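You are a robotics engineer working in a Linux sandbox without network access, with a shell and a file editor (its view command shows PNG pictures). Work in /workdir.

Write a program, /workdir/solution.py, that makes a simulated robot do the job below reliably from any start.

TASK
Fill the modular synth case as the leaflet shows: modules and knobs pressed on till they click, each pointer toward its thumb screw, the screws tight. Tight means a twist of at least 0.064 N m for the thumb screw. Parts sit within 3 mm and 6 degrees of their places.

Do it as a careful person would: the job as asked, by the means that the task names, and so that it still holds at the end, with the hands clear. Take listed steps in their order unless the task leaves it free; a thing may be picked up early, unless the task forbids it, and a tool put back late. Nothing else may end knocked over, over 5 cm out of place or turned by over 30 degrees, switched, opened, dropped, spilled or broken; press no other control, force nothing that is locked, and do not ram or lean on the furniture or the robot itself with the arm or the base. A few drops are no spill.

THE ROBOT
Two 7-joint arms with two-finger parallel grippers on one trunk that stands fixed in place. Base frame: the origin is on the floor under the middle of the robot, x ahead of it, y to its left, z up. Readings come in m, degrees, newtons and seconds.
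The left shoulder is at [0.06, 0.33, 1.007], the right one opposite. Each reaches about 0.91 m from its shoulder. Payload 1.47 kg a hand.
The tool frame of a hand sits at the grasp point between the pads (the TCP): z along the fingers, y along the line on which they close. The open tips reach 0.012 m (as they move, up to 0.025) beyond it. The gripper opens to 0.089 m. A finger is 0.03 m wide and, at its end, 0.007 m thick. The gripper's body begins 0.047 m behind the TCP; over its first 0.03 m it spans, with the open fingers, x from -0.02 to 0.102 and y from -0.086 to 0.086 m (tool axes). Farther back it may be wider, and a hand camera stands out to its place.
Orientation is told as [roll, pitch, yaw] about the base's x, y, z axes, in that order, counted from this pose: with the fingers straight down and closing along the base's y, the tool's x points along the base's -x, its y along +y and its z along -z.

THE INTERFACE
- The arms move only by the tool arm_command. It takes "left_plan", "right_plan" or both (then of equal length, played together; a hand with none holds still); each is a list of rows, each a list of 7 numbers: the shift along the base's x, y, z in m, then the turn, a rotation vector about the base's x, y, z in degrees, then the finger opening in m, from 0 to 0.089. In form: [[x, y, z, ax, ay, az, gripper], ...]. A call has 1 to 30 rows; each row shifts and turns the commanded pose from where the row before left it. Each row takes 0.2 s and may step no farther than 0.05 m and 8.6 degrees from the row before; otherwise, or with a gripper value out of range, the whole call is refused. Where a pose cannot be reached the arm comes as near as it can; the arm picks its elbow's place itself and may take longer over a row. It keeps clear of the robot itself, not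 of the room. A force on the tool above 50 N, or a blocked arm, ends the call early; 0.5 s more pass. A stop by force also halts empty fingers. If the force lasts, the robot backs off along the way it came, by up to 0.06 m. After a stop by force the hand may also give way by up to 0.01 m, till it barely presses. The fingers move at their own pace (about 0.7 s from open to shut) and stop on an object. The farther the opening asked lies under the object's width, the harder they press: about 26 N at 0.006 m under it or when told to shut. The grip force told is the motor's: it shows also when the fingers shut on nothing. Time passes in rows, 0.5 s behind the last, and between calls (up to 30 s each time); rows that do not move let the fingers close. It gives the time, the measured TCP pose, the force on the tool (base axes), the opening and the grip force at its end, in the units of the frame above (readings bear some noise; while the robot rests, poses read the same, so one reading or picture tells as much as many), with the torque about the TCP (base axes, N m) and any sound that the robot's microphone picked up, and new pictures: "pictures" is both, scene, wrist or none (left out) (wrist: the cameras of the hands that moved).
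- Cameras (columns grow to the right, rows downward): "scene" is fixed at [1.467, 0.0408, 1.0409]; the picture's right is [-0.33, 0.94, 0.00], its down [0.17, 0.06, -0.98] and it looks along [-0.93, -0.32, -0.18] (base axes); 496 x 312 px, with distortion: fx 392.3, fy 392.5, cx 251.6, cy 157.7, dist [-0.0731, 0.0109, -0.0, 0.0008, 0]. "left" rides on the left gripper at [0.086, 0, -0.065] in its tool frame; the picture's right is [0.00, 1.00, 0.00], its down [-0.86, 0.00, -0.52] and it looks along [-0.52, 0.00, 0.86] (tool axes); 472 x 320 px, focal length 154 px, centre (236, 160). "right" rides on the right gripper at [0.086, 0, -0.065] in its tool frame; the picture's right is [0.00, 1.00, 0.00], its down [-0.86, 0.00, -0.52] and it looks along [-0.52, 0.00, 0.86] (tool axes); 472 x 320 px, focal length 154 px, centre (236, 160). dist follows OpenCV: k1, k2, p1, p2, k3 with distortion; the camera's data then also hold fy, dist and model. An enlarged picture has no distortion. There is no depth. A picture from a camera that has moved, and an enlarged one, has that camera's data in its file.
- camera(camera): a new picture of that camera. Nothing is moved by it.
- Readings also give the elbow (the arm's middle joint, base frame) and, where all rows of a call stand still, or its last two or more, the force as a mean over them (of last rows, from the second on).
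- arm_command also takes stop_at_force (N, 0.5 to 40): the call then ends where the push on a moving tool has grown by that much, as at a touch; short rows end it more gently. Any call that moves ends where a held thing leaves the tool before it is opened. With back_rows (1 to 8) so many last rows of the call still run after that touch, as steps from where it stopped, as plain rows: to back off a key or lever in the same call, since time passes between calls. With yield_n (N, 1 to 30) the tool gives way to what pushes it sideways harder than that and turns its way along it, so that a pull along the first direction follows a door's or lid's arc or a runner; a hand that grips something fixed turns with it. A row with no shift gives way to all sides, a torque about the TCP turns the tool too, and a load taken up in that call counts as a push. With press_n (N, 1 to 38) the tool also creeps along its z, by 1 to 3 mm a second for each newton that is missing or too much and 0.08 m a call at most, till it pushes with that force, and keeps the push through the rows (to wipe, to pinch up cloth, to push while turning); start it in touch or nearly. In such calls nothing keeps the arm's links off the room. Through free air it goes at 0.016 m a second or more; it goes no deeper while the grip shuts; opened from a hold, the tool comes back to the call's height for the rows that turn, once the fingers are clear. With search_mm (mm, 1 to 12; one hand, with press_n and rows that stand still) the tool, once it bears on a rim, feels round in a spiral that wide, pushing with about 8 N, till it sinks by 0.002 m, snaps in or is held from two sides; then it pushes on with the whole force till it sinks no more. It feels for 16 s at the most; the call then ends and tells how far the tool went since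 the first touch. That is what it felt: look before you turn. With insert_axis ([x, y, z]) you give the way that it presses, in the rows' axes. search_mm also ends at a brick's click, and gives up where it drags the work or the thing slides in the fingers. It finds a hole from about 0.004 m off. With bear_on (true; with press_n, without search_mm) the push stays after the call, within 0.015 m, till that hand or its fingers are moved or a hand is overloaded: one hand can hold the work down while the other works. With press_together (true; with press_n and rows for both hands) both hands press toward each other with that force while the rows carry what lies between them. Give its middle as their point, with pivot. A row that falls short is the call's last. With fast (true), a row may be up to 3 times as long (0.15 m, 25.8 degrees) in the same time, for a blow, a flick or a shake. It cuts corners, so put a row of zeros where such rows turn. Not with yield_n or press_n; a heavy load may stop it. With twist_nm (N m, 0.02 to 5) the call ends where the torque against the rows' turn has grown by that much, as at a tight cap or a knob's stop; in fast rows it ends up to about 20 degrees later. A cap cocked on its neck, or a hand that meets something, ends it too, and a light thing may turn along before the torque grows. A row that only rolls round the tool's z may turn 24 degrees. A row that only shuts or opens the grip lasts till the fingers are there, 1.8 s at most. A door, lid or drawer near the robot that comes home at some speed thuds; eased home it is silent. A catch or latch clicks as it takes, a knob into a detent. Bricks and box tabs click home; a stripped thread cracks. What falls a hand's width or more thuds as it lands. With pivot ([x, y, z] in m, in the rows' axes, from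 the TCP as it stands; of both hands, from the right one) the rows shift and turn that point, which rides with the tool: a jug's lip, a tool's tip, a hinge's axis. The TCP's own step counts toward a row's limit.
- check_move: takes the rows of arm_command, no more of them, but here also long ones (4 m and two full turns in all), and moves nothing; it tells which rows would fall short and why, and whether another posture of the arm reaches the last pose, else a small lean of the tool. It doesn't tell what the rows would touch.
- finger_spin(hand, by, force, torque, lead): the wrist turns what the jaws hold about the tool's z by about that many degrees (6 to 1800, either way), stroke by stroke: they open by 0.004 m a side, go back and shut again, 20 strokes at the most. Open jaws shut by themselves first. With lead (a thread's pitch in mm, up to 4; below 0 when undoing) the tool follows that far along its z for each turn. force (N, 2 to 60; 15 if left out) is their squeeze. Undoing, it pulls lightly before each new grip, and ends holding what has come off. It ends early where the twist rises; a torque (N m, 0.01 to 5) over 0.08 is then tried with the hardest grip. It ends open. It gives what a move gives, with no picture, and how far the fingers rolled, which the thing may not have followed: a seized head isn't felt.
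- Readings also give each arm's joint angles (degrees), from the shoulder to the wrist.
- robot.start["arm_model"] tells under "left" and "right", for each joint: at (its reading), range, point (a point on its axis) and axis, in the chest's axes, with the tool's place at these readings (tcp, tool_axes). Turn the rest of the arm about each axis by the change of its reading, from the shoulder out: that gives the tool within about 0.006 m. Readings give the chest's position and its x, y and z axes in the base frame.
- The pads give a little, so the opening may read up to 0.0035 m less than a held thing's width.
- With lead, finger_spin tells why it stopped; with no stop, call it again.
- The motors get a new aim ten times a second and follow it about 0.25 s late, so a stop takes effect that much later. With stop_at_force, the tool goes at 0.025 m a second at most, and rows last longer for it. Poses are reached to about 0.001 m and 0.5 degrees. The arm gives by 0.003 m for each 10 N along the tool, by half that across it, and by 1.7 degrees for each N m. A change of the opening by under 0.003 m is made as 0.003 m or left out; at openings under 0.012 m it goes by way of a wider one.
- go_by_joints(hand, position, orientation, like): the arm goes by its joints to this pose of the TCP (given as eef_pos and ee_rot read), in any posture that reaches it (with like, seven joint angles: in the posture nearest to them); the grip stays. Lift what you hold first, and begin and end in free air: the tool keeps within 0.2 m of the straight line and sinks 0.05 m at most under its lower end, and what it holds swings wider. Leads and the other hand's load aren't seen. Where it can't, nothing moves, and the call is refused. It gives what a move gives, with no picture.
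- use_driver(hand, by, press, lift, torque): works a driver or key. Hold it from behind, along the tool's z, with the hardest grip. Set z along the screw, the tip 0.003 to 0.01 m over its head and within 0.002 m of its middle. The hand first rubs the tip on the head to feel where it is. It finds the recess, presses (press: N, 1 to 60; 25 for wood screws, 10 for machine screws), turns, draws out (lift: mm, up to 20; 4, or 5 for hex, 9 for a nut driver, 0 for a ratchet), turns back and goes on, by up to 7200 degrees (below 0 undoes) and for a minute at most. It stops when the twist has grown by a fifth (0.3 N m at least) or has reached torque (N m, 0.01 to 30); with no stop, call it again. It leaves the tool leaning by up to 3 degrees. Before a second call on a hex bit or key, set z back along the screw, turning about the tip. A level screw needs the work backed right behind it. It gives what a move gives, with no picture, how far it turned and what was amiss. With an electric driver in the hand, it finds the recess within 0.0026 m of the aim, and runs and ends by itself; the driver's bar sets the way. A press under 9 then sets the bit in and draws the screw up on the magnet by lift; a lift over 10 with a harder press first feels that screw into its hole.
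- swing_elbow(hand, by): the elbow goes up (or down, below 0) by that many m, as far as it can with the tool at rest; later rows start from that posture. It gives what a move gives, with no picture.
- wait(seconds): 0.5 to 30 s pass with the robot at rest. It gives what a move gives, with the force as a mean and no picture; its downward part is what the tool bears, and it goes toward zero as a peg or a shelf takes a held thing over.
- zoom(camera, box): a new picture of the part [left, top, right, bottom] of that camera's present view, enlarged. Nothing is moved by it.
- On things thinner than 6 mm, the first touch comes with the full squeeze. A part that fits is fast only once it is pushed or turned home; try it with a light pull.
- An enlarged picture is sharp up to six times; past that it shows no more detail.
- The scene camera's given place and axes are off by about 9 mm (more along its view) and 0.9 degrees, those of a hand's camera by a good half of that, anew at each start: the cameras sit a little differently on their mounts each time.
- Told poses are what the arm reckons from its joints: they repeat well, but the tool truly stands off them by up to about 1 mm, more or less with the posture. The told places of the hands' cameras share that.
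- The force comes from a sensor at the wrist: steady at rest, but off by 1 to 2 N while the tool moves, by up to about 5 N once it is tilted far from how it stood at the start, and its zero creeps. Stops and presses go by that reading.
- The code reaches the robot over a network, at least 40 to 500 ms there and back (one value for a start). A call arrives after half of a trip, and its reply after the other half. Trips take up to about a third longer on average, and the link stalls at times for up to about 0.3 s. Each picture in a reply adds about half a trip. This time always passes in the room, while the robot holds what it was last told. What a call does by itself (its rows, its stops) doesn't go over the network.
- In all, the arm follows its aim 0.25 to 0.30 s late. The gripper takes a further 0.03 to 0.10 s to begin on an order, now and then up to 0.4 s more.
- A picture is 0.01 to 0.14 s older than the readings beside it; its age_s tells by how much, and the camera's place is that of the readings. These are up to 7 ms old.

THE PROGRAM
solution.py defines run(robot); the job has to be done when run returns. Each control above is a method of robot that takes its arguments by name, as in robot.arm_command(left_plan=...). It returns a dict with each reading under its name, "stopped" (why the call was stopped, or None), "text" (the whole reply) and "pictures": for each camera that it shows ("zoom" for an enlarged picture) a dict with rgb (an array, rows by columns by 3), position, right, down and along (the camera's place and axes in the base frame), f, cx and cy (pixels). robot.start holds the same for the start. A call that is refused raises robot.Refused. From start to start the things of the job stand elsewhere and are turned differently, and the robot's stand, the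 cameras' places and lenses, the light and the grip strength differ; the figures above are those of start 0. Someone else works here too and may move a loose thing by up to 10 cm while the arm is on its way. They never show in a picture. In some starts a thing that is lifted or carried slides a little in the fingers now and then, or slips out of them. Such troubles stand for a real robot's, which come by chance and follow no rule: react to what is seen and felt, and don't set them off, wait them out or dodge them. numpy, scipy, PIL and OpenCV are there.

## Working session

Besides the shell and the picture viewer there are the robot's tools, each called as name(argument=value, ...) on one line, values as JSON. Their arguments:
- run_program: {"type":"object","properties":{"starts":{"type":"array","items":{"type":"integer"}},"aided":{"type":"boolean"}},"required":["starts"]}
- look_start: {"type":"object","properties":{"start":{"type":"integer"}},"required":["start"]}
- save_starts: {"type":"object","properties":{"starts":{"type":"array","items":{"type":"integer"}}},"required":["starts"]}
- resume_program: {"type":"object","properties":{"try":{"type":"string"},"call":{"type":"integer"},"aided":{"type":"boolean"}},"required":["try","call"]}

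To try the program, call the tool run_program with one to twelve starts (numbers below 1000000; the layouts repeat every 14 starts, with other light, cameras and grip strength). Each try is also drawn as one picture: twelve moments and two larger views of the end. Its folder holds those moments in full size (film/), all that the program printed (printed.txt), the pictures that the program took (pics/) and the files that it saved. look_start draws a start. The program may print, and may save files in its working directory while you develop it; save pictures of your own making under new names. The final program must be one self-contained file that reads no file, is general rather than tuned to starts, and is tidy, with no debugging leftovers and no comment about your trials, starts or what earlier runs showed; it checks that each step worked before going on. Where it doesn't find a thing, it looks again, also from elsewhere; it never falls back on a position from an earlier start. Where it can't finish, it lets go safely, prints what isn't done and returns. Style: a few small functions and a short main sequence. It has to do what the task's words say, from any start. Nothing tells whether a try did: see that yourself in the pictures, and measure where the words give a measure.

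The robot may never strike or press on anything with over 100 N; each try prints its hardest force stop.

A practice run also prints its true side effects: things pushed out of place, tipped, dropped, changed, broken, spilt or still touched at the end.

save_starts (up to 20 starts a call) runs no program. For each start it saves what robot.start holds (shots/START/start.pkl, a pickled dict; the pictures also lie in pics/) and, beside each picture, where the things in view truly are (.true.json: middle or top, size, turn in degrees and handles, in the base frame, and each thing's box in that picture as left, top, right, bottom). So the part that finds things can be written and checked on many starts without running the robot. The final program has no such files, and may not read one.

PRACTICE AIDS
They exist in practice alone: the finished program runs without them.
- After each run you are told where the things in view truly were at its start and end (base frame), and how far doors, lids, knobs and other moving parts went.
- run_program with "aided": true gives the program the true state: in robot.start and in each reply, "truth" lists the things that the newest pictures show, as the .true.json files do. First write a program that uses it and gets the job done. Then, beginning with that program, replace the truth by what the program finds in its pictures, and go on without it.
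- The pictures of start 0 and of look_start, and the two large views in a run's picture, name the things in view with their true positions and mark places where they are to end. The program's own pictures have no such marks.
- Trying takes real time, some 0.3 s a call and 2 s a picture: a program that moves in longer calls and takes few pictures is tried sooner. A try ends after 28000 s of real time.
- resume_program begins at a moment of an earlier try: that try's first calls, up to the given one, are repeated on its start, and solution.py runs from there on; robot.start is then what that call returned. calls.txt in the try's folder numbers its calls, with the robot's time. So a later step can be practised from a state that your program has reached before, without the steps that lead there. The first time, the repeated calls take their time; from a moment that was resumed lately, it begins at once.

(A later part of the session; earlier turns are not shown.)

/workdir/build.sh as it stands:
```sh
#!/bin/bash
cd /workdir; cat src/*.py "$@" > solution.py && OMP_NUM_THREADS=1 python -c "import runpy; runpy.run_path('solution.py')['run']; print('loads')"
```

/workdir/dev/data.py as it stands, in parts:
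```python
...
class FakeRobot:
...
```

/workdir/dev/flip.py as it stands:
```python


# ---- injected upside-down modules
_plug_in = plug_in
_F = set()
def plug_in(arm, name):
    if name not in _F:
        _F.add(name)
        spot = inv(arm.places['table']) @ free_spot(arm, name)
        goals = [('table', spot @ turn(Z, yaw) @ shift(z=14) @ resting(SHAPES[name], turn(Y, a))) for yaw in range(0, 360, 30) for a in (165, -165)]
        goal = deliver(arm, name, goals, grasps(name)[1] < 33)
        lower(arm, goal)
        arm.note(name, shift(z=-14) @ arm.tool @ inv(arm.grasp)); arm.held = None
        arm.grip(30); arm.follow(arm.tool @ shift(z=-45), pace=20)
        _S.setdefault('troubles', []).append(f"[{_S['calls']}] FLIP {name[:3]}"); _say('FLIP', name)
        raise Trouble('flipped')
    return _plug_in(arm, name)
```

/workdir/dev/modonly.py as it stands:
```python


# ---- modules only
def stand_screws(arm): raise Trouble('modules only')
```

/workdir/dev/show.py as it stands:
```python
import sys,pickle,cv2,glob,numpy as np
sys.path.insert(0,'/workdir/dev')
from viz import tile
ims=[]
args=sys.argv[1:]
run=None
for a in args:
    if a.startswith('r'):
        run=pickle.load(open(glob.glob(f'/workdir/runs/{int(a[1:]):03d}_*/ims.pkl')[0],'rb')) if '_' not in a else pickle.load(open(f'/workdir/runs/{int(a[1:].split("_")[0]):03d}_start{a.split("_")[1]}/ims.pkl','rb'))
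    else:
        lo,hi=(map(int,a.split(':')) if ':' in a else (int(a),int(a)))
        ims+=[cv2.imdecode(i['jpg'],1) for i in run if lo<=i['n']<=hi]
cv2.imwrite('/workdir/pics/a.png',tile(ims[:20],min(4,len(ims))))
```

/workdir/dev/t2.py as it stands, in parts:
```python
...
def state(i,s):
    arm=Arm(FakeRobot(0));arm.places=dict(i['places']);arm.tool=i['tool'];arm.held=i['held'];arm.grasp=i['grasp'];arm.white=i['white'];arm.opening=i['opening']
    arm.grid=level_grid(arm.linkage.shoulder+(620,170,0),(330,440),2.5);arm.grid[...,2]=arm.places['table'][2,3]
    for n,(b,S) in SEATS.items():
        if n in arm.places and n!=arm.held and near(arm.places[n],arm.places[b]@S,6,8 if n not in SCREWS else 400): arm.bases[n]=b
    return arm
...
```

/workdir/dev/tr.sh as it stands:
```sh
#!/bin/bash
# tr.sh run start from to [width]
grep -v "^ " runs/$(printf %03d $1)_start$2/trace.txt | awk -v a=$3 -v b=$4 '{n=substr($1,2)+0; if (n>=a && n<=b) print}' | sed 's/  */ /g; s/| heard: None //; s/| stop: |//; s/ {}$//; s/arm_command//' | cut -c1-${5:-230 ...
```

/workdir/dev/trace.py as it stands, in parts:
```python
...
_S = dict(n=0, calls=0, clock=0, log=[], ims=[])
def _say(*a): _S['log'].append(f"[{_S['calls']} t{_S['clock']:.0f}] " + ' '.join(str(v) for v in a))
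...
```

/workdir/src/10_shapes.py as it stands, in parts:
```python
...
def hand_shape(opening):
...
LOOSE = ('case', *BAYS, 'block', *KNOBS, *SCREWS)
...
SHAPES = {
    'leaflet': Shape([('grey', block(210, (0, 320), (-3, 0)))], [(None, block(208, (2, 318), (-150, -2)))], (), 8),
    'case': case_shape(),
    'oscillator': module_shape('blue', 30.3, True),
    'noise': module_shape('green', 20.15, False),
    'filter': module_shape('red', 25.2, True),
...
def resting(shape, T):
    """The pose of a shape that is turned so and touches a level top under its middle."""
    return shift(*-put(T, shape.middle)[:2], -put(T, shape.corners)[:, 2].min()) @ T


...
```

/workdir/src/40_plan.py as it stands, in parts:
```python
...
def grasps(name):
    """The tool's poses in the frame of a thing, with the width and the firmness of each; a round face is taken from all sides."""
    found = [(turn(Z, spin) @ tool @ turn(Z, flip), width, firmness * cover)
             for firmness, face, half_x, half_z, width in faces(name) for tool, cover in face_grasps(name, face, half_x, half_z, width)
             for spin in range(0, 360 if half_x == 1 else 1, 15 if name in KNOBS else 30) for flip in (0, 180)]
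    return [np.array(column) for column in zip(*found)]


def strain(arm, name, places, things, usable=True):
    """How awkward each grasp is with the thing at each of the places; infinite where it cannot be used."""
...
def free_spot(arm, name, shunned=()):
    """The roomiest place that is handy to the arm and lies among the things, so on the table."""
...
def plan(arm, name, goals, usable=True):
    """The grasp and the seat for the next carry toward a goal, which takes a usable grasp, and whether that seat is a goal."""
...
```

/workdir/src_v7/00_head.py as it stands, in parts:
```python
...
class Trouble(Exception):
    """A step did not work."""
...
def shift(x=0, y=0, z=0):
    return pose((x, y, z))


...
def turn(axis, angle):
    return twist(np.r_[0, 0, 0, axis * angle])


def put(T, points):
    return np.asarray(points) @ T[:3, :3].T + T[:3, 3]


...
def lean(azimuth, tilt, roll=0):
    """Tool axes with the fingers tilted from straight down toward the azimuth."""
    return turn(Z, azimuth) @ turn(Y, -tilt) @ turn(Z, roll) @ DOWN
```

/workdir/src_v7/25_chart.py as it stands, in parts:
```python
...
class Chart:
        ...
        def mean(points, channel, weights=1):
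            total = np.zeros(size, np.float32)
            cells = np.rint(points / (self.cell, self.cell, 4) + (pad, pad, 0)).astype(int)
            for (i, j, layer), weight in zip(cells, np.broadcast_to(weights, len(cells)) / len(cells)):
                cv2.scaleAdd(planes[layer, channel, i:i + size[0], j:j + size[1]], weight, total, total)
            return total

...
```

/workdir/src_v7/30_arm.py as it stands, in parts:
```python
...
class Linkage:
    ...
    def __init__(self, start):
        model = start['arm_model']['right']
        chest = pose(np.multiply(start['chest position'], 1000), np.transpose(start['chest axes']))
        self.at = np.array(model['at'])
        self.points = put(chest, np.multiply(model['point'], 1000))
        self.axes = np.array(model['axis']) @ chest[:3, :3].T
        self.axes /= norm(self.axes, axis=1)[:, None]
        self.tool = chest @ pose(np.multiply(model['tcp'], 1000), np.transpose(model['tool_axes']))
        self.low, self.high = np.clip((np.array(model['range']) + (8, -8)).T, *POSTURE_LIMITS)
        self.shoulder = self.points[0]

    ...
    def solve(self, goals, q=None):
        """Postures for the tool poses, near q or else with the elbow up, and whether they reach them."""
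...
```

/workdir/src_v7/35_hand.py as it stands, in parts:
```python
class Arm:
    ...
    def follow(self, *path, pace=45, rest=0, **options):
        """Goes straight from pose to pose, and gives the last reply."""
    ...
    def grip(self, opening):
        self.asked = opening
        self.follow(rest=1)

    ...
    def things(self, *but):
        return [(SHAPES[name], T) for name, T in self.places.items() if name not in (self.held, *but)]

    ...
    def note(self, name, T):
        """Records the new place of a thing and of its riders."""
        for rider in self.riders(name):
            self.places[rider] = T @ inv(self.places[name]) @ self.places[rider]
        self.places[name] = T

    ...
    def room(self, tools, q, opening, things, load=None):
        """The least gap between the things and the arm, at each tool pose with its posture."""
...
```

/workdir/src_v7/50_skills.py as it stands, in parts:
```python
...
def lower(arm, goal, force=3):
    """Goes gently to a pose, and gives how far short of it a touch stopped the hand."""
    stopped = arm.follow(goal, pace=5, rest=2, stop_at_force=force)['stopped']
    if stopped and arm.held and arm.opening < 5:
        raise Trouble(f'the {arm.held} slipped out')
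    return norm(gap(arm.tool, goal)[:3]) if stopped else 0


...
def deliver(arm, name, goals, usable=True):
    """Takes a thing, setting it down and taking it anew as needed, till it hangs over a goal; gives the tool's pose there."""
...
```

run_program(starts=[300,302,304,306])

```text
start 300: the program ran to its end; ended at 418 s after 206 calls; force stops 0; side effects: none; picture: runs/035_start300/film.png
truly, at the start (base frame, m): modular synth case middle [0.748, -0.2, 0.752], turned -168.0 degrees; oscillator module middle [0.553, -0.169, 0.756], turned 177.0 degrees; noise module middle [0.929, -0.27, 0.756], turned 180.0 degrees; filter module middle [0.491, 0.006, 0.756], turned 157.0 degrees; thumb screw middle [0.532, -0.349, 0.738], turned -129.0 degrees; thumb screw middle [0.578, -0.329, 0.738], turned 161.0 degrees; thumb screw middle [0.718, -0.078, 0.738], turned -29.0 degrees; blue knob middle [0.703, -0.348, 0.738], turned -123.0 degrees; red knob middle [0.419, -0.259, 0.738], turned 69.0 degrees; modular synth leaflet middle [0.69, -0.484, 0.863], turned 180.0 degrees; screw block middle [0.525, -0.272, 0.738], turned 180.0 degrees
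truly, at the end (base frame, m): modular synth case middle [0.747, -0.2, 0.752], turned -168.0 degrees; oscillator module middle [0.792, -0.191, 0.764], turned -169.0 degrees; noise module middle [0.743, -0.201, 0.764], turned -168.0 degrees; filter module middle [0.698, -0.21, 0.765], turned -168.0 degrees; thumb screw middle [0.532, -0.349, 0.738], turned -129.0 degrees; thumb screw middle [0.578, -0.329, 0.738], turned 161.0 degrees; thumb screw middle [0.718, -0.078, 0.738], turned -29.0 degrees; blue knob middle [0.703, -0.348, 0.738], turned -123.0 degrees; red knob middle [0.419, -0.259, 0.738], turned 69.0 degrees; screw block middle [0.525, -0.272, 0.738], turned 180.0 degrees; modular synth leaflet middle [0.69, -0.484, 0.863], turned 180.0 degrees
Stopped, as modules only. Not done: screw 1, screw 2, screw 3, blue knob, red knob
{'oscillator': [-0.4, -0.0, -0.7], 'noise': [0.4, 0.1, 0.2], 'filter': [0.9, 0.5, -0.1]}
troubles: None clock 418.3 calls 206

start 302: the program ran to its end; ended at 517 s after 295 calls; force stops 0; side effects: none; picture: runs/035_start302/film.png
truly, at the start (base frame, m): modular synth case middle [0.726, -0.079, 0.752], turned 77.0 degrees; oscillator module middle [0.583, -0.073, 0.756], turned 177.0 degrees; noise module middle [0.87, -0.295, 0.75], turned 112.0 degrees; filter module middle [0.458, -0.156, 0.756], turned 170.0 degrees; thumb screw middle [0.556, 0.037, 0.738], turned 178.0 degrees; thumb screw middle [0.632, -0.282, 0.738], turned -8.0 degrees; thumb screw middle [0.761, -0.348, 0.738], turned -48.0 degrees; blue knob middle [0.726, -0.268, 0.738], turned 171.0 degrees; red knob middle [0.626, -0.339, 0.738], turned 124.0 degrees; screw block middle [0.525, -0.272, 0.738], turned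 180.0 degrees; modular synth leaflet middle [0.7, -0.484, 0.863], turned 180.0 degrees
truly, at the end (base frame, m): modular synth case middle [0.726, -0.079, 0.752], turned 77.0 degrees; oscillator module middle [0.716, -0.124, 0.765], turned 77.0 degrees; noise module middle [0.728, -0.074, 0.765], turned 77.0 degrees; filter module middle [0.738, -0.03, 0.764], turned 77.0 degrees; thumb screw middle [0.556, 0.037, 0.738], turned 178.0 degrees; thumb screw middle [0.632, -0.282, 0.738], turned -8.0 degrees; thumb screw middle [0.761, -0.348, 0.738], turned -48.0 degrees; blue knob middle [0.726, -0.268, 0.738], turned 171.0 degrees; red knob middle [0.626, -0.339, 0.738], turned 124.0 degrees; screw block middle [0.525, -0.272, 0.738], turned 180.0 degrees; modular synth leaflet middle [0.7, -0.484, 0.863], turned 180.0 degrees
Stopped, as modules only. Not done: screw 1, screw 2, screw 3, blue knob, red knob
{'oscillator': [0.1, 0.0, 0.3], 'noise': [0.9, -0.0, -0.0], 'filter': [0.0, 0.6, 0.1]}
troubles: None clock 517.2 calls 295

start 304: the program ran to its end; ended at 438 s after 236 calls; force stops 0; side effects: none; picture: runs/035_start304/film.png
truly, at the start (base frame, m): modular synth case middle [0.748, -0.183, 0.752], turned -74.0 degrees; oscillator module middle [0.575, -0.165, 0.756], turned -164.0 degrees; noise module middle [0.911, -0.333, 0.756], turned -170.0 degrees; filter module middle [0.48, -0.261, 0.756], turned 175.0 degrees; thumb screw middle [0.784, -0.343, 0.738], turned -92.0 degrees; thumb screw middle [0.486, -0.443, 0.738], turned 58.0 degrees; thumb screw middle [0.416, -0.295, 0.738], turned 70.0 degrees; blue knob middle [0.436, -0.161, 0.738], turned -79.0 degrees; red knob middle [0.682, -0.382,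 0.738], turned 86.0 degrees; screw block middle [0.525, -0.372, 0.738], turned 180.0 degrees; modular synth leaflet middle [0.69, -0.584, 0.863], turned 180.0 degrees
truly, at the end (base frame, m): modular synth case middle [0.748, -0.183, 0.752], turned -74.0 degrees; oscillator module middle [0.736, -0.139, 0.765], turned -74.0 degrees; noise module middle [0.75, -0.188, 0.764], turned -74.0 degrees; filter module middle [0.762, -0.232, 0.764], turned -75.0 degrees; thumb screw middle [0.784, -0.343, 0.738], turned -92.0 degrees; thumb screw middle [0.486, -0.443, 0.738], turned 58.0 degrees; thumb screw middle [0.416, -0.295, 0.738], turned 70.0 degrees; blue knob middle [0.436, -0.161, 0.738], turned -79.0 degrees; red knob middle [0.682, -0.382, 0.738], turned 86.0 degrees; screw block middle [0.525, -0.372, 0.738], turned 180.0 degrees
Stopped, as modules only. Not done: screw 1, screw 2, screw 3, blue knob, red knob
{'oscillator': [-0.1, 0.3, 0.3], 'noise': [-0.1, 0.5, 0.2], 'filter': [0.4, -0.2, -0.5]}
troubles: None clock 437.4 calls 236

start 306: the program ran to its end; ended at 484 s after 261 calls; force stops 0; side effects: none; picture: runs/035_start306/film.png
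truly, at the start (base frame, m): modular synth case middle [0.806, 0.0, 0.752], turned -16.0 degrees; oscillator module middle [0.61, 0.059, 0.756], turned -5.0 degrees; noise module middle [0.758, -0.179, 0.75], turned -84.0 degrees; filter module middle [0.492, 0.069, 0.756], turned -27.0 degrees; thumb screw middle [0.619, -0.159, 0.738], turned -10.0 degrees; thumb screw middle [0.567, -0.109, 0.738], turned 11.0 degrees; thumb screw middle [0.633, -0.227, 0.738], turned -41.0 degrees; blue knob middle [0.431, -0.086, 0.738], turned 108.0 degrees; red knob middle [0.623, -0.094, 0.738], turned -123.0 degrees; screw block middle [0.525, -0.172, 0.738], turned 180.0 degrees; modular synth leaflet middle [0.69, -0.384, 0.863], turned 180.0 degrees
truly, at the end (base frame, m): modular synth case middle [0.805, -0.001, 0.752], turned -16.0 degrees; oscillator module middle [0.762, 0.012, 0.765], turned -16.0 degrees; noise module middle [0.811, -0.002, 0.765], turned -16.0 degrees; filter module middle [0.855, -0.015, 0.764], turned -16.0 degrees; thumb screw middle [0.619, -0.159, 0.738], turned -10.0 degrees; thumb screw middle [0.567, -0.109, 0.738], turned 11.0 degrees; thumb screw middle [0.633, -0.227, 0.738], turned -41.0 degrees; blue knob middle [0.431, -0.086, 0.738], turned 108.0 degrees; red knob middle [0.623, -0.094, 0.738], turned -123.0 degrees; screw block middle [0.525, -0.172, 0.738], turned 180.0 degrees; modular synth leaflet middle [0.69, -0.384, 0.863], turned 180.0 degrees
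Stopped, as modules only. Not done: screw 1, screw 2, screw 3, blue knob, red knob
{'oscillator': [0.7, -0.8, -0.0], 'noise': [0.3, -0.1, 0.1], 'filter': [0.7, -0.8, -0.0]}
troubles: None clock 484.0 calls 261
```

```bash
cd /workdir/dev && cat > t31.py <<'E'
from t2 import *
I=ims(34,302);a=[i for i in I.values() if i['name']=='oscillator' and i['held']][0]
arm=state(a,0);arm.held=None
arm.bench = ConvexHull(np.vstack([put(arm.places[name], SHAPES[name].corners) for name in LOOSE])[:, :2]).equations
for name in ('oscillator','noise'):
  spot = inv(arm.places['table']) @ free_spot(arm, name)
  for z,ang in ((14,165),(35,165),(35,150),(60,165)):
    goals = [('table', spot @ turn(Z, yaw) @ shift(z=z) @ resting(SHAPES[name], turn(Y, a))) for yaw in range(0, 360, 30) for a in (ang, -ang)]
    c=strain(arm,name,[arm.places[b]@T for b,T in goals],arm.things(name),grasps(name)[1]<33)
    try: r=plan(arm,name,goals,grasps(name)[1]<33)
    except Trouble as e: r=e
    print(name,z,ang,np.isfinite(c).sum(),r if not isinstance(r,tuple) else (r[0],r[1][1][2,:3].round(2),r[2]))
E
OMP_NUM_THREADS=1 python t31.py
```

```text
oscillator 14 165 0 the place for the oscillator is out of reach
oscillator 35 165 70 (np.int64(41), array([-1.  ,  0.  ,  0.09]), False)
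oscillator 35 150 160 (np.int64(41), array([-1.  ,  0.  ,  0.09]), False)
oscillator 60 165 175 (np.int64(41), array([-1.  ,  0.  ,  0.09]), False)
noise 14 165 0 the place for the noise is out of reach
noise 35 165 26 (np.int64(465), array([1.  , 0.  , 0.09]), False)
noise 35 150 121 (np.int64(465), array([1.  , 0.  , 0.09]), False)
noise 60 165 84 (np.int64(465), array([1.  , 0.  , 0.09]), False)
```

```bash
cd /workdir && sed -i 's/shift(z=14)/shift(z=35)/; s/shift(z=-14)/shift(z=-35)/' dev/flip.py && ./build.sh dev/modonly.py dev/trace.py dev/flip.py
```

```text
loads
```

run_program(starts=[300,302,304])

```text
start 300: the program ran to its end; ended at 882 s after 461 calls; force stops 0; side effects: none; picture: runs/036_start300/film.png
truly, at the start (base frame, m): modular synth case middle [0.748, -0.2, 0.752], turned -168.0 degrees; oscillator module middle [0.553, -0.169, 0.756], turned 177.0 degrees; noise module middle [0.929, -0.27, 0.756], turned 180.0 degrees; filter module middle [0.491, 0.006, 0.756], turned 157.0 degrees; thumb screw middle [0.532, -0.349, 0.738], turned -129.0 degrees; thumb screw middle [0.578, -0.329, 0.738], turned 161.0 degrees; thumb screw middle [0.718, -0.078, 0.738], turned -29.0 degrees; blue knob middle [0.703, -0.348, 0.738], turned -123.0 degrees; red knob middle [0.419, -0.259, 0.738], turned 69.0 degrees; modular synth leaflet middle [0.69, -0.484, 0.863], turned 180.0 degrees; screw block middle [0.525, -0.272, 0.738], turned 180.0 degrees
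truly, at the end (base frame, m): modular synth case middle [0.748, -0.199, 0.752], turned -168.0 degrees; oscillator module middle [0.793, -0.19, 0.764], turned -168.0 degrees; noise module middle [0.743, -0.2, 0.764], turned -168.0 degrees; filter module middle [0.698, -0.21, 0.764], turned -168.0 degrees; thumb screw middle [0.532, -0.349, 0.738], turned -129.0 degrees; thumb screw middle [0.578, -0.329, 0.738], turned 161.0 degrees; thumb screw middle [0.718, -0.078, 0.738], turned -29.0 degrees; blue knob middle [0.703, -0.348, 0.738], turned -123.0 degrees; red knob middle [0.419, -0.259, 0.738], turned 69.0 degrees; screw block middle [0.525, -0.272, 0.738], turned 180.0 degrees; modular synth leaflet middle [0.69, -0.484, 0.863], turned 180.0 degrees
Stopped, as modules only. Not done: screw 1, screw 2, screw 3, blue knob, red knob
{'oscillator': [0.3, 0.3, 0.7], 'noise': [0.5, 0.1, -0.1], 'filter': [0.2, 0.2, 0.2]}
troubles: ['[132] FLIP osc', '[283] FLIP noi', '[403] FLIP fil'] clock 881.7 calls 461

start 302: the program ran to its end; ended at 800 s after 452 calls; force stops 0; side effects: none; picture: runs/036_start302/film.png
truly, at the start (base frame, m): modular synth case middle [0.726, -0.079, 0.752], turned 77.0 degrees; oscillator module middle [0.583, -0.073, 0.756], turned 177.0 degrees; noise module middle [0.87, -0.295, 0.75], turned 112.0 degrees; filter module middle [0.458, -0.156, 0.756], turned 170.0 degrees; thumb screw middle [0.556, 0.037, 0.738], turned 178.0 degrees; thumb screw middle [0.632, -0.282, 0.738], turned -8.0 degrees; thumb screw middle [0.761, -0.348, 0.738], turned -48.0 degrees; blue knob middle [0.726, -0.268, 0.738], turned 171.0 degrees; red knob middle [0.626, -0.339, 0.738], turned 124.0 degrees; screw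 block middle [0.525, -0.272, 0.738], turned 180.0 degrees; modular synth leaflet middle [0.7, -0.484, 0.863], turned 180.0 degrees
truly, at the end (base frame, m): modular synth case middle [0.725, -0.08, 0.752], turned 77.0 degrees; oscillator module middle [0.715, -0.124, 0.765], turned 77.0 degrees; noise module middle [0.727, -0.075, 0.765], turned 77.0 degrees; filter module middle [0.737, -0.031, 0.764], turned 77.0 degrees; thumb screw middle [0.556, 0.037, 0.738], turned 178.0 degrees; thumb screw middle [0.632, -0.282, 0.738], turned -8.0 degrees; thumb screw middle [0.761, -0.348, 0.738], turned -48.0 degrees; blue knob middle [0.726, -0.268, 0.738], turned 171.0 degrees; red knob middle [0.626, -0.339, 0.738], turned 124.0 degrees; screw block middle [0.525, -0.272, 0.738], turned 180.0 degrees; modular synth leaflet middle [0.7, -0.484, 0.863], turned 180.0 degrees
Stopped, as modules only. Not done: screw 1, screw 2, screw 3, blue knob, red knob
{'oscillator': [0.4, 0.7, 0.1], 'noise': [0.3, -0.1, -0.3], 'filter': [0.0, -0.0, -0.4]}
troubles: ['[122] FLIP osc', '[233] FLIP noi', '[386] FLIP fil'] clock 800.4 calls 452

start 304: the program ran to its end; ended at 823 s after 446 calls; force stops 0; side effects: none; picture: runs/036_start304/film.png
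truly, at the start (base frame, m): modular synth case middle [0.748, -0.183, 0.752], turned -74.0 degrees; oscillator module middle [0.575, -0.165, 0.756], turned -164.0 degrees; noise module middle [0.911, -0.333, 0.756], turned -170.0 degrees; filter module middle [0.48, -0.261, 0.756], turned 175.0 degrees; thumb screw middle [0.784, -0.343, 0.738], turned -92.0 degrees; thumb screw middle [0.486, -0.443, 0.738], turned 58.0 degrees; thumb screw middle [0.416, -0.295, 0.738], turned 70.0 degrees; blue knob middle [0.436, -0.161, 0.738], turned -79.0 degrees; red knob middle [0.682, -0.382, 0.738], turned 86.0 degrees; screw block middle [0.525, -0.372, 0.738], turned 180.0 degrees; modular synth leaflet middle [0.69, -0.584, 0.863], turned 180.0 degrees
truly, at the end (base frame, m): modular synth case middle [0.748, -0.183, 0.752], turned -74.0 degrees; oscillator module middle [0.736, -0.139, 0.764], turned -74.0 degrees; noise module middle [0.75, -0.188, 0.764], turned -75.0 degrees; filter module middle [0.762, -0.232, 0.764], turned -74.0 degrees; thumb screw middle [0.784, -0.343, 0.738], turned -92.0 degrees; thumb screw middle [0.486, -0.443, 0.738], turned 58.0 degrees; thumb screw middle [0.416, -0.295, 0.738], turned 70.0 degrees; blue knob middle [0.436, -0.161, 0.738], turned -79.0 degrees; red knob middle [0.682, -0.382, 0.738], turned 86.0 degrees; screw block middle [0.525, -0.372, 0.738], turned 180.0 degrees
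Stopped, as modules only. Not done: screw 1, screw 2, screw 3, blue knob, red knob
{'oscillator': [0.1, -0.1, 0.3], 'noise': [0.2, -0.1, -0.4], 'filter': [-0.1, -0.5, 0.2]}
troubles: ['[123] FLIP osc', '[242] FLIP noi', '[355] FLIP fil'] clock 822.8 calls 446
```

```bash
cd /workdir && for s in 300 302 304; do echo == $s; awk '/FLIP/{f=1} /sits_well/{f=0} f' runs/036_start$s/trace.txt | grep "plan\|FLIP\|survey\|tow" | cut -c1-110; done
```

```text
== 300
[132 t262] FLIP oscillator
[154 t297] plan oscillator w12 c0.45 t60@108 > t25@150 table [ 530.5 -137.9  793.2] False 1.8s
[190 t369] plan oscillator w12 c0.50 t20@-30 > t20@12 case [ 783.2 -171.4  800.9] True 0.2s
[283 t559] FLIP noise
[305 t594] plan noise w26 c0.74 t5@-92 > t5@102 case [ 738.5 -180.9  797.5] True 0.2s
[403 t787] FLIP filter
[418 t811] plan filter w26 c0.74 t5@153 > t5@-78 case [ 693.5 -189.1  797.1] True 0.2s
== 302
[122 t227] FLIP oscillator
[144 t259] plan oscillator w26 c0.66 t10@34 > t10@-13 case [ 735.7 -127.7  798.7] True 0.1s
[233 t432] FLIP noise
[249 t454] plan noise w12 c0.50 t65@-49 > t20@-120 table [594.  -66.2 792.8] False 2.8s
[288 t520] plan noise w26 c0.66 t10@-29 > t10@-13 case [746.  -79.  798.6] True 0.2s
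[386 t684] FLIP filter
[409 t718] plan filter w12 c0.50 t20@83 > t20@77 case [755.2 -40.3 800.9] True 0.2s
== 304
[123 t241] FLIP oscillator
[140 t266] plan oscillator w12 c0.67 t5@-112 > t5@106 case [ 717.3 -146.6  798.5] True 0.1s
[242 t448] FLIP noise
[259 t474] plan noise w26 c0.74 t5@-113 > t5@-164 case [ 731.  -193.7  797.1] True 0.2s
[355 t644] FLIP filter
[375 t678] survey q [  1.  -4.   6. 142.   4.  27. -68.]
[405 t748] plan filter w12 c0.67 t4@-25 > t5@106 case [ 743.4 -239.2  798.1] True 0.2s
```

```bash
cd /workdir && cat > dev/flip.py <<'E'


# ---- injected upside-down modules
_plug_in = plug_in
_F = set()
def plug_in(arm, name):
    if name not in _F:
        _F.add(name)
        spot = inv(arm.places['table']) @ free_spot(arm, name)
        goals = [('table', spot @ turn(Z, yaw) @ resting(SHAPES[name], turn(X, a))) for yaw in range(0, 360, 30) for a in (128, -128)]
        try: goal = deliver(arm, name, goals)
        except Trouble as e: print('no flip', e); raise
        lower(arm, goal)
        arm.note(name, arm.tool @ inv(arm.grasp)); arm.held = None
        arm.grip(88); arm.follow(arm.tool @ shift(z=-45), pace=20)
        _S.setdefault('troubles', []).append(f"[{_S['calls']}] FLIP {name[:3]}"); _say('FLIP', name)
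        raise Trouble('flipped')
    return _plug_in(arm, name)
E
./build.sh && cd dev && cat > t31.py <<'E'
from t2 import *
I=ims(34,302);a=[i for i in I.values() if i['name']=='oscillator' and i['held']][0]
arm=state(a,0);arm.held=None
arm.bench = ConvexHull(np.vstack([put(arm.places[name], SHAPES[name].corners) for name in LOOSE])[:, :2]).equations
for name in ('oscillator','noise'):
  spot = inv(arm.places['table']) @ free_spot(arm, name)
  for z,ang in ((0,128),(0,118)):
    goals = [('table', spot @ turn(Z, yaw) @ shift(z=z) @ resting(SHAPES[name], turn(X, a))) for yaw in range(0, 360, 30) for a in (ang, -ang)]
    try: r=plan(arm,name,goals)
    except Trouble as e: r=e
    print(name,z,ang,r if not isinstance(r,tuple) else (grasps(name)[1][r[0]],r[1][1][2,:3].round(2),r[2]))
E
OMP_NUM_THREADS=1 python t31.py; cd ..; ./build.sh dev/modonly.py dev/trace.py dev/flip.py
```

```text
loads
oscillator 0 128 (np.int64(26), array([ 0.  ,  0.79, -0.62]), True)
oscillator 0 118 (np.int64(26), array([ 0.  , -0.88, -0.47]), True)
noise 0 128 (np.int64(32), array([ 0.  ,  0.79, -0.62]), True)
noise 0 118 (np.int64(32), array([ 0.  ,  0.88, -0.47]), True)
loads
```

run_program(starts=[300,302,304])

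```text
start 300: the program ran to its end; ended at 582 s after 287 calls; force stops 0; side effects: none; picture: runs/037_start300/film.png
truly, at the start (base frame, m): modular synth case middle [0.748, -0.2, 0.752], turned -168.0 degrees; oscillator module middle [0.553, -0.169, 0.756], turned 177.0 degrees; noise module middle [0.929, -0.27, 0.756], turned 180.0 degrees; filter module middle [0.491, 0.006, 0.756], turned 157.0 degrees; thumb screw middle [0.532, -0.349, 0.738], turned -129.0 degrees; thumb screw middle [0.578, -0.329, 0.738], turned 161.0 degrees; thumb screw middle [0.718, -0.078, 0.738], turned -29.0 degrees; blue knob middle [0.703, -0.348, 0.738], turned -123.0 degrees; red knob middle [0.419, -0.259, 0.738], turned 69.0 degrees; modular synth leaflet middle [0.69, -0.484, 0.863], turned 180.0 degrees; screw block middle [0.525, -0.272, 0.738], turned 180.0 degrees
truly, at the end (base frame, m): modular synth case middle [0.748, -0.2, 0.752], turned -168.0 degrees; oscillator module middle [0.793, -0.19, 0.764], turned -169.0 degrees; noise module middle [0.951, -0.192, 0.756], turned 179.0 degrees; filter module middle [0.491, 0.006, 0.756], turned 157.0 degrees; thumb screw middle [0.532, -0.349, 0.738], turned -129.0 degrees; thumb screw middle [0.578, -0.329, 0.738], turned 161.0 degrees; thumb screw middle [0.718, -0.078, 0.738], turned -29.0 degrees; blue knob middle [0.703, -0.348, 0.738], turned -123.0 degrees; red knob middle [0.419, -0.259, 0.738], turned 69.0 degrees; screw block middle [0.525, -0.273, 0.738], turned 180.0 degrees; modular synth leaflet middle [0.69, -0.484, 0.863], turned 180.0 degrees
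no flip the noise is no longer where it was
Stopped, as the noise is out of reach. Not done: noise, filter, screw 1, screw 2, screw 3, blue knob, red knob
{'oscillator': [-0.1, 0.1, -0.4]}
troubles: ['[96] FLIP osc', '[230] the noise is out of reach', '[240] the noise is out of reach', '[250] the noise is out of reach', '[260] the noise is out of reach', '[270] the noise is out of reach', '[280] the noise is out of reach'] clock 582.0 calls 287

start 302: the program ran to its end; ended at 901 s after 500 calls; force stops 0; side effects: module screw1 on the floor; picture: runs/037_start302/film.png
truly, at the start (base frame, m): modular synth case middle [0.726, -0.079, 0.752], turned 77.0 degrees; oscillator module middle [0.583, -0.073, 0.756], turned 177.0 degrees; noise module middle [0.87, -0.295, 0.75], turned 112.0 degrees; filter module middle [0.458, -0.156, 0.756], turned 170.0 degrees; thumb screw middle [0.556, 0.037, 0.738], turned 178.0 degrees; thumb screw middle [0.632, -0.282, 0.738], turned -8.0 degrees; thumb screw middle [0.761, -0.348, 0.738], turned -48.0 degrees; blue knob middle [0.726, -0.268, 0.738], turned 171.0 degrees; red knob middle [0.626, -0.339, 0.738], turned 124.0 degrees; screw block middle [0.525, -0.272, 0.738], turned 180.0 degrees; modular synth leaflet middle [0.7, -0.484, 0.863], turned 180.0 degrees
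truly, at the end (base frame, m): modular synth case middle [0.726, -0.079, 0.752], turned 77.0 degrees; oscillator module middle [0.716, -0.124, 0.764], turned 77.0 degrees; noise module middle [0.728, -0.074, 0.765], turned 77.0 degrees; filter module middle [0.738, -0.03, 0.765], turned 78.0 degrees; thumb screw middle [1.234, 0.669, 0.008], turned 41.0 degrees; thumb screw middle [0.632, -0.282, 0.738], turned -8.0 degrees; thumb screw middle [0.761, -0.348, 0.738], turned -48.0 degrees; blue knob middle [0.726, -0.268, 0.738], turned 171.0 degrees; red knob middle [0.626, -0.339, 0.738], turned 124.0 degrees; screw block middle [0.525, -0.272, 0.738], turned 180.0 degrees; modular synth leaflet middle [0.7, -0.484, 0.863], turned 180.0 degrees
Stopped, as modules only. Not done: screw 1, screw 2, screw 3, blue knob, red knob
{'oscillator': [-0.1, 0.3, 0.3], 'noise': [0.7, 1.2, 0.2], 'filter': [0.1, 0.4, 0.3]}
troubles: ['[95] FLIP osc', '[123] the oscillator is no longer where it was', '[146] the oscillator is no longer where it was', '[171] the oscillator is no longer where it was', '[278] FLIP noi', '[403] FLIP fil'] clock 900.7 calls 500

start 304: the program ran to its end; ended at 959 s after 506 calls; force stops 0; side effects: none; picture: runs/037_start304/film.png
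truly, at the start (base frame, m): modular synth case middle [0.748, -0.183, 0.752], turned -74.0 degrees; oscillator module middle [0.575, -0.165, 0.756], turned -164.0 degrees; noise module middle [0.911, -0.333, 0.756], turned -170.0 degrees; filter module middle [0.48, -0.261, 0.756], turned 175.0 degrees; thumb screw middle [0.784, -0.343, 0.738], turned -92.0 degrees; thumb screw middle [0.486, -0.443, 0.738], turned 58.0 degrees; thumb screw middle [0.416, -0.295, 0.738], turned 70.0 degrees; blue knob middle [0.436, -0.161, 0.738], turned -79.0 degrees; red knob middle [0.682, -0.382, 0.738], turned 86.0 degrees; screw block middle [0.525, -0.372, 0.738], turned 180.0 degrees; modular synth leaflet middle [0.69, -0.584, 0.863], turned 180.0 degrees
truly, at the end (base frame, m): modular synth case middle [0.748, -0.183, 0.752], turned -74.0 degrees; oscillator module middle [0.736, -0.139, 0.764], turned -74.0 degrees; noise module middle [0.75, -0.188, 0.764], turned -74.0 degrees; filter module middle [0.762, -0.232, 0.764], turned -74.0 degrees; thumb screw middle [0.784, -0.343, 0.738], turned -92.0 degrees; thumb screw middle [0.486, -0.443, 0.738], turned 58.0 degrees; thumb screw middle [0.416, -0.295, 0.738], turned 70.0 degrees; blue knob middle [0.436, -0.161, 0.738], turned -79.0 degrees; red knob middle [0.682, -0.382, 0.738], turned 86.0 degrees; screw block middle [0.525, -0.373, 0.738], turned 179.0 degrees
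Stopped, as modules only. Not done: screw 1, screw 2, screw 3, blue knob, red knob
{'oscillator': [0.0, -0.4, 0.2], 'noise': [-0.3, -0.6, 0.3], 'filter': [0.0, 0.5, 0.4]}
troubles: ['[105] FLIP osc', '[292] FLIP noi', '[410] FLIP fil'] clock 959.3 calls 506
```

```bash
cd /workdir && dev/tr.sh 37 302 78 215 140 | grep -v "SWING\|go_by\|locate\|let_go\|yield\|recover\|plug_in\|fit [0-9]* case" | head -50
```

```text
[78 t156] fit 95 oscillator 0.98 [582.9 -71. 754.9] d [-0.1 1.8 0. -0. -0. -0.1]
[89 t176] fit 96 oscillator held 0.86 [574.3 -62. 809.4] d [ 0.4 -0.9 0.7 1. 0.5 0.2]
[95 t188] FLIP oscillator
[107 t205] fit 98 oscillator 0.50 [600.8 -51.2 753.2] d [ 27.6 10.3 -30.7 -63.6 47. -115.8]
[111 t212] fit 99 oscillator 0.48 [594.1 -42.8 753.1] d [ 20.8 18.8 -30.8 -65.7 38.7 -106. ]
[111 t212] fit 100 oscillator 0.70 [544.7 0.5 749.7] d [ -28.5 62. -34.1 -33.1 56. -153. ]
[111 t212] plan oscillator w55 c0.47 t5@25 > t17@150 table [601.6 -77.2 766.7] False 2.7s
[123 t243] fit 101 oscillator 0.53 [543.3 0.2 749.8] d [-1.4 -0.3 0. 0. -0. 0. ]
[123 t243] !! TROUBLE the oscillator is no longer where it was
[135 t260] fit 103 oscillator 0.79 [543. -2.4 752.9] d [ -1.7 -2.9 3.1 -25.1 16.3 177.5]
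[135 t260] plan oscillator w55 c0.42 t58@132 > t58@90 table [573.9 -96.1 795. ] False 2.8s
[146 t281] fit 104 oscillator 0.54 [542.9 -2. 753. ] d [-0.1 0.4 0.1 0. 0. 0.2]
[146 t281] !! TROUBLE the oscillator is no longer where it was
[160 t302] fit 106 oscillator 0.79 [542.8 -2.3 752.8] d [-0.2 0.1 -0. -0. -0. 0. ]
[160 t302] plan oscillator w55 c0.42 t58@132 > t58@-60 table [556.4 -30.9 795. ] False 2.7s
[171 t323] fit 107 oscillator 0.53 [543.2 -2. 752.8] d [ 0.5 0.3 -0. 0. 0. -0.3]
[171 t323] !! TROUBLE the oscillator is no longer where it was
[186 t345] fit 109 oscillator 0.78 [542.8 -2.4 752.9] d [ 0. -0.1 0. -0. -0. -0.1]
[186 t345] plan oscillator w55 c0.38 t33@132 > t83@-60 table [555. -28.6 792.4] False 2.8s
[192 t359] fit 110 oscillator 0.57 [544.1 -3.2 752.8] d [ 1.3 -0.8 -0.1 0. -0. 1.6]
[203 t380] fit 111 oscillator held 0.92 [573.9 -60.9 802.9] d [-0.1 0.2 -2.9 3.2 1.8 0.2]
[205 t384] set_down q [ 60. 64. -7. 70. -64. 103. 136.]
[206 t387] *  {'stop_at_force': 3} | stop: stopped in row 12 : touch F [0.8, 0.0, 0.3] T [0.02, 0.0, -0.08] p [0.5547, -0.0278, 0.7922] w 0.
```

```bash
cd /workdir && python dev/show.py r37_302 96:99 101 103:104 110:113 r37_300 103
```

```text
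(no output)
```

View /workdir/pics/a.png

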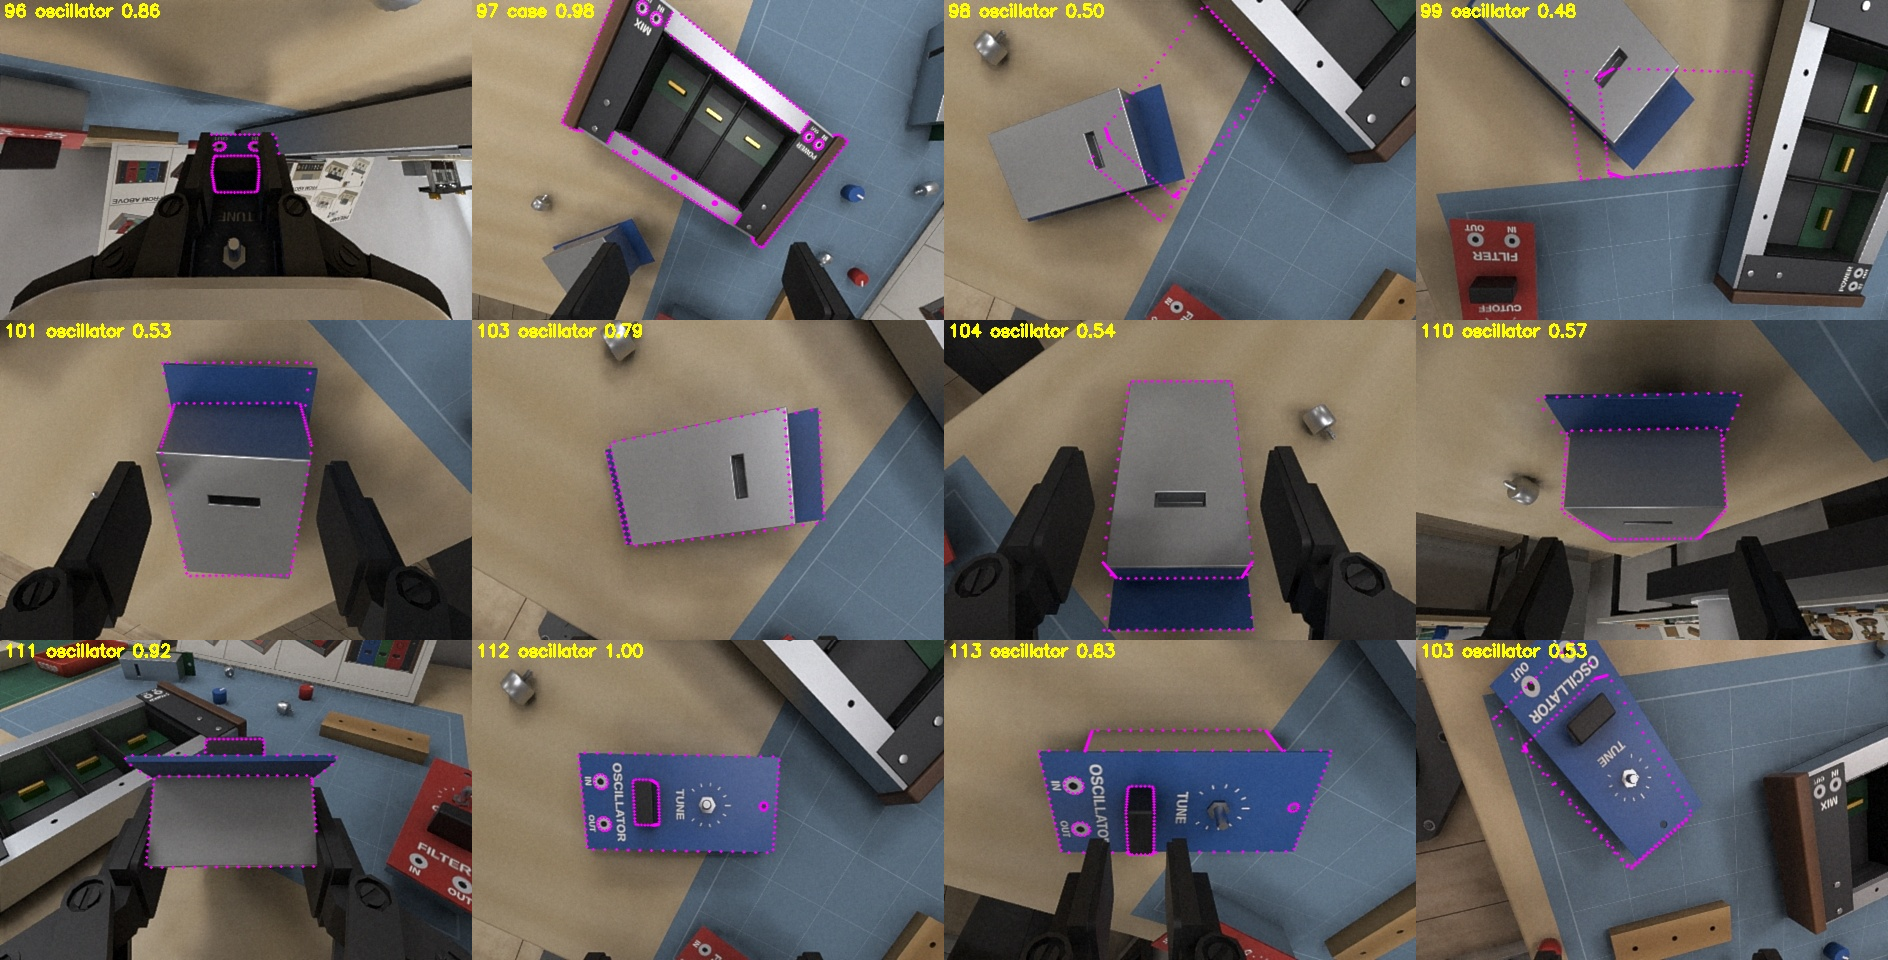

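```bash
cd /workdir && dev/tr.sh 37 302 240 470 170 | grep -v "SWING\|go_by\|locate\|let_go\|yield\|recover\|plug_in\|fit [0-9]* case" | cut -c1-150 | head -44; grep -n "thud" runs/037_start302/trace.txt | cut -c1-120
```

```text
[242 t442] sits_well oscillator q [ 19. 57. -8. 56. 13. 66. 112.]
[252 t457] fit 118 oscillator 0.96 [ 716.5 -123.5 763.2] d [-0.1 0.3 -0.1 -0. -0. 0.3]
[257 t464] fit 120 noise 0.93 [ 869.7 -295.3 748.9] d [-0.4 -0.4 -0.1 0. -0. 2.3]
[257 t464] plan noise w32 c0.46 t30@13 > t67@-50 table [563.3 -52.5 802.2] True 10.1s
[262 t481] fit 121 noise 0.85 [ 870.1 -295.2 749.1] d [0.4 0.1 0.1 0. 0. 0.1]
[271 t498] fit 122 noise held 0.96 [574.6 -61.1 807.9] d [ 0.1 -0.2 -0.2 -0. -0. -0.2]
[276 t508] *  {'stop_at_force': 3} | stop: stopped in row 12 : touch F [0.8, -0.2, 1.2] T [-0.01, 0.09, -0.05] p [0.5628, -0.0514, 0.8028] w 0.032 q [
[278 t511] FLIP noise
[284 t520] *  {}  heard: thud, thud, thud F [0.6, 0.0, 0.2] T [0.03, 0.06, -0.05] p [0.5399, -0.0581, 0.8934] w 0.0884 q [36.5, 30.6, 11.0, 93.9, -46.
[291 t531] fit 124 noise 0.46 [595.2 -57.3 751.1] d [ 21.8 3. -32.6 -23.3 64.7 -70.8]
[295 t538] fit 125 noise 0.48 [556. -38.1 748.8] d [-17.5 22.3 -34.9 90.6 -76.4 109.1]
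[295 t538] fit 126 noise 0.77 [566.4 25.2 752.7] d [ -7.1 85.5 -31. 18.2 54.2 -147.1]
[295 t538] plan noise w35 c0.40 t60@83 > t58@90 table [573.9 -97.1 794.4] False 4.9s
[304 t566] fit 127 noise 0.64 [566.6 24.7 752.7] d [ 0.2 -0.4 0. -0. -0. -0.9]
[318 t589] fit 128 noise held 0.99 [574.1 -60.2 806.9] d [ 0.1 1. 1.2 2.5 -0.2 -0.1]
[322 t596] set_down q [ 8. 28. -0. 112. 71. 60. 47.]
[323 t599] *  {'stop_at_force': 3} | stop: stopped in row 12 : touch F [0.4, 0.3, 0.6] T [-0.06, 0.03, 0.03] p [0.5742, -0.0975, 0.7961] w 0.0348 q [9
[332 t614] fit 129 noise 0.99 [574.8 -86.8 754.9] d [ 0.5 -25.8 -27.3 1. -78. -160.5]
[332 t614] plan noise w12 c0.50 t20@2 > t20@77 case [746.6 -84.2 801. ] True 0.2s
[337 t622] fit 130 noise 0.89 [574.5 -86.7 754.8] d [-0.4 0.1 -0.1 -0. 0. -0. ]
[349 t640] fit 131 noise held 0.93 [728.4 -75.3 829.9] d [-0.1 -0.6 0. 0.3 0.2 0. ]
[353 t644] fit 133 noise held 0.91 [728.4 -74.8 811.3] d [ 0. -0.1 -0. 0.2 0. -0.1]
[357 t651] *  {'stop_at_force': 3} | stop: stopped in row 10 : touch F [0.6, -0.2, -1.3] T [-0.05, 0.04, 0.03] p [0.7457, -0.0826, 0.809] w 0.012 q [1
[358 t653] *  {'stop_at_force': 25} | stop: stopped in row 8 : touch | heard: snap F [-0.7, -0.2, 0.3] T [0.01, 0.08, 0.02] p [0.7463, -0.0821, 0.8011
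[361 t657] sits_well noise q [ 13. 55. 5. 61. 16. 55. -70.]
[369 t668] fit 135 noise 0.87 [728.3 -72.7 763.2] d [ 0.7 1.2 0.1 -0. 0. 0.2]
[376 t679] fit 137 filter 1.00 [ 458.3 -155.8 754.9] d [-1.8 -0.9 -0.2 -0. 0. -1.6]
[376 t679] plan filter w26 c0.44 t80@-100 > t48@-90 table [513.9 -62.5 792.5] True 9.4s
[383 t701] fit 138 filter 0.79 [ 457.6 -157. 754.9] d [-0.7 -1.1 -0. -0. -0. -0.2]
[397 t723] fit 139 filter held 0.84 [ 513.8 -107.6 806.8] d [-0.1 -0.8 -0.7 0.3 0.2 -0.2]
[403 t734] FLIP filter
[416 t753] fit 141 filter 0.69 [ 501.8 -110.8 752.8] d [-12.1 -4.4 -30.9 -39.9 1.1 -2.7]
[420 t760] fit 142 filter 0.59 [ 502.4 -110.4 752.6] d [-11.5 -4. -31.1 -39.9 1.1 -2.7]
[420 t760] fit 143 filter 0.84 [ 502.3 -110.2 752.4] d [-11.6 -3.9 -31.3 -41.8 0.4 -3. ]
[420 t760] plan filter w45 c0.48 t75@-93 > t43@-90 table [513.9 -72. 799.2] False 2.5s
[434 t797] fit 144 filter 0.87 [ 502.1 -111. 752.4] d [-0.2 -0.8 0. -0. 0. -0. ]
[448 t820] fit 145 filter held 0.99 [ 513.3 -106.9 807.1] d [ 0.1 -0.4 0.9 1.4 -0.3 0.5]
[450 t823] set_down q [ 32. 43. 16. 81. -39. 94. -32.]
[451 t826] *  {'stop_at_force': 3} | stop: stopped in row 12 : touch F [0.5, -0.2, 0.1] T [0.02, 0.02, -0.02] p [0.5145, -0.0715, 0.7981] w 0.0452 q [
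[459 t838] fit 146 filter 0.96 [512.1 -79.3 754.7] d [ -2. 27.2 -27. -51.7 0.3 -0.2]
[459 t838] plan filter w12 c0.50 t20@180 > t20@77 case [756.4 -39.5 801. ] True 0.2s
[465 t848] fit 147 filter 0.81 [510.7 -79.1 755. ] d [-1.4 0.2 0.3 -0. -0. 0.1]
200:[284 t520]   * arm_command {} | stop:  | heard: thud, thud, thud F [0.6, 0.0, 0.2] T [0.03, 0.06, -0.05] p [0.5399, 
```

```bash
cd /workdir && ./build.sh && cd dev && cat > t32.py <<'E'
from t2 import *
I=ims(37,300);a=I[max(I)];arm=state(a,0);arm.held=None
print(put(arm.places['noise'],SHAPES['noise'].middle), arm.linkage.shoulder, FakeRobot(0).start['arm_model']['right']['range'])
z=arm.places['table'][2,3]+32
for low in (30,25,20):
  arm.linkage.low[3]=low
  for tilt in (40,50,60,65,70,75,80):
    ds=np.arange(820,960,4)
    tools=np.array([lean(10,tilt,0)]*len(ds))
    for d,tool in zip(ds,tools):
        tips=put(tool,hand_shape(0).corners);spot=np.r_[arm.linkage.shoulder[:2]+put(turn(Z,10),d*X)[:2],z]
        tool[:3,3]=spot-tips[tips[:,2]<tips[:,2].min()+.5].mean(0)
    q,g=arm.linkage.solve(tools);k=np.nonzero(g)[0]
    if len(k): print(low,tilt,ds[k[-1]],q[k[-1]].round(),'room',arm.room(tools[k[-1:]],q[k[-1:]],0,arm.things('noise')).round(),arm.room(tools[k[-1:]],q[k[-1:]],0,arm.things(*LOOSE)).round())
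E
OMP_NUM_THREADS=1 python t32.py
```

```text
loads
[ 951.33 -190.9   754.8 ] [  59.63 -329.91 1007.  ] [[-175.0, 175.0], [-116.0, 118.0], [-175.0, 175.0], [-3.0, 181.0], [-175.0, 175.0], [-95.0, 178.0], [-175.0, 175.0]]
30 40 860 [10. 79. -0. 37. -0. 24.  0.] room [20.] [33.]
30 50 880 [10. 84. -0. 36. -0. 11.  0.] room [11.] [33.]
30 60 888 [10. 88. -0. 35. -0. -3.  0.] room [4.] [27.]
30 65 888 [10. 91. -0. 33.  0. -9.  0.] room [-6.] [24.]
25 40 864 [10. 84. -0. 28. -0. 28.  0.] room [20.] [33.]
25 50 884 [10. 89. -0. 25.  0. 16.  0.] room [14.] [33.]
25 60 888 [10. 88. -0. 35. -0. -3.  0.] room [4.] [27.]
25 65 888 [10. 91. -0. 33.  0. -9.  0.] room [-6.] [24.]
20 40 864 [10. 84. -0. 28. -0. 28.  0.] room [20.] [33.]
20 50 884 [10. 90. -0. 24.  0. 16.  0.] room [14.] [33.]
20 60 892 [10. 94. -0. 23.  0.  3. -0.] room [4.] [27.]
20 65 888 [10. 91. -0. 33.  0. -9.  0.] room [-6.] [24.]
```

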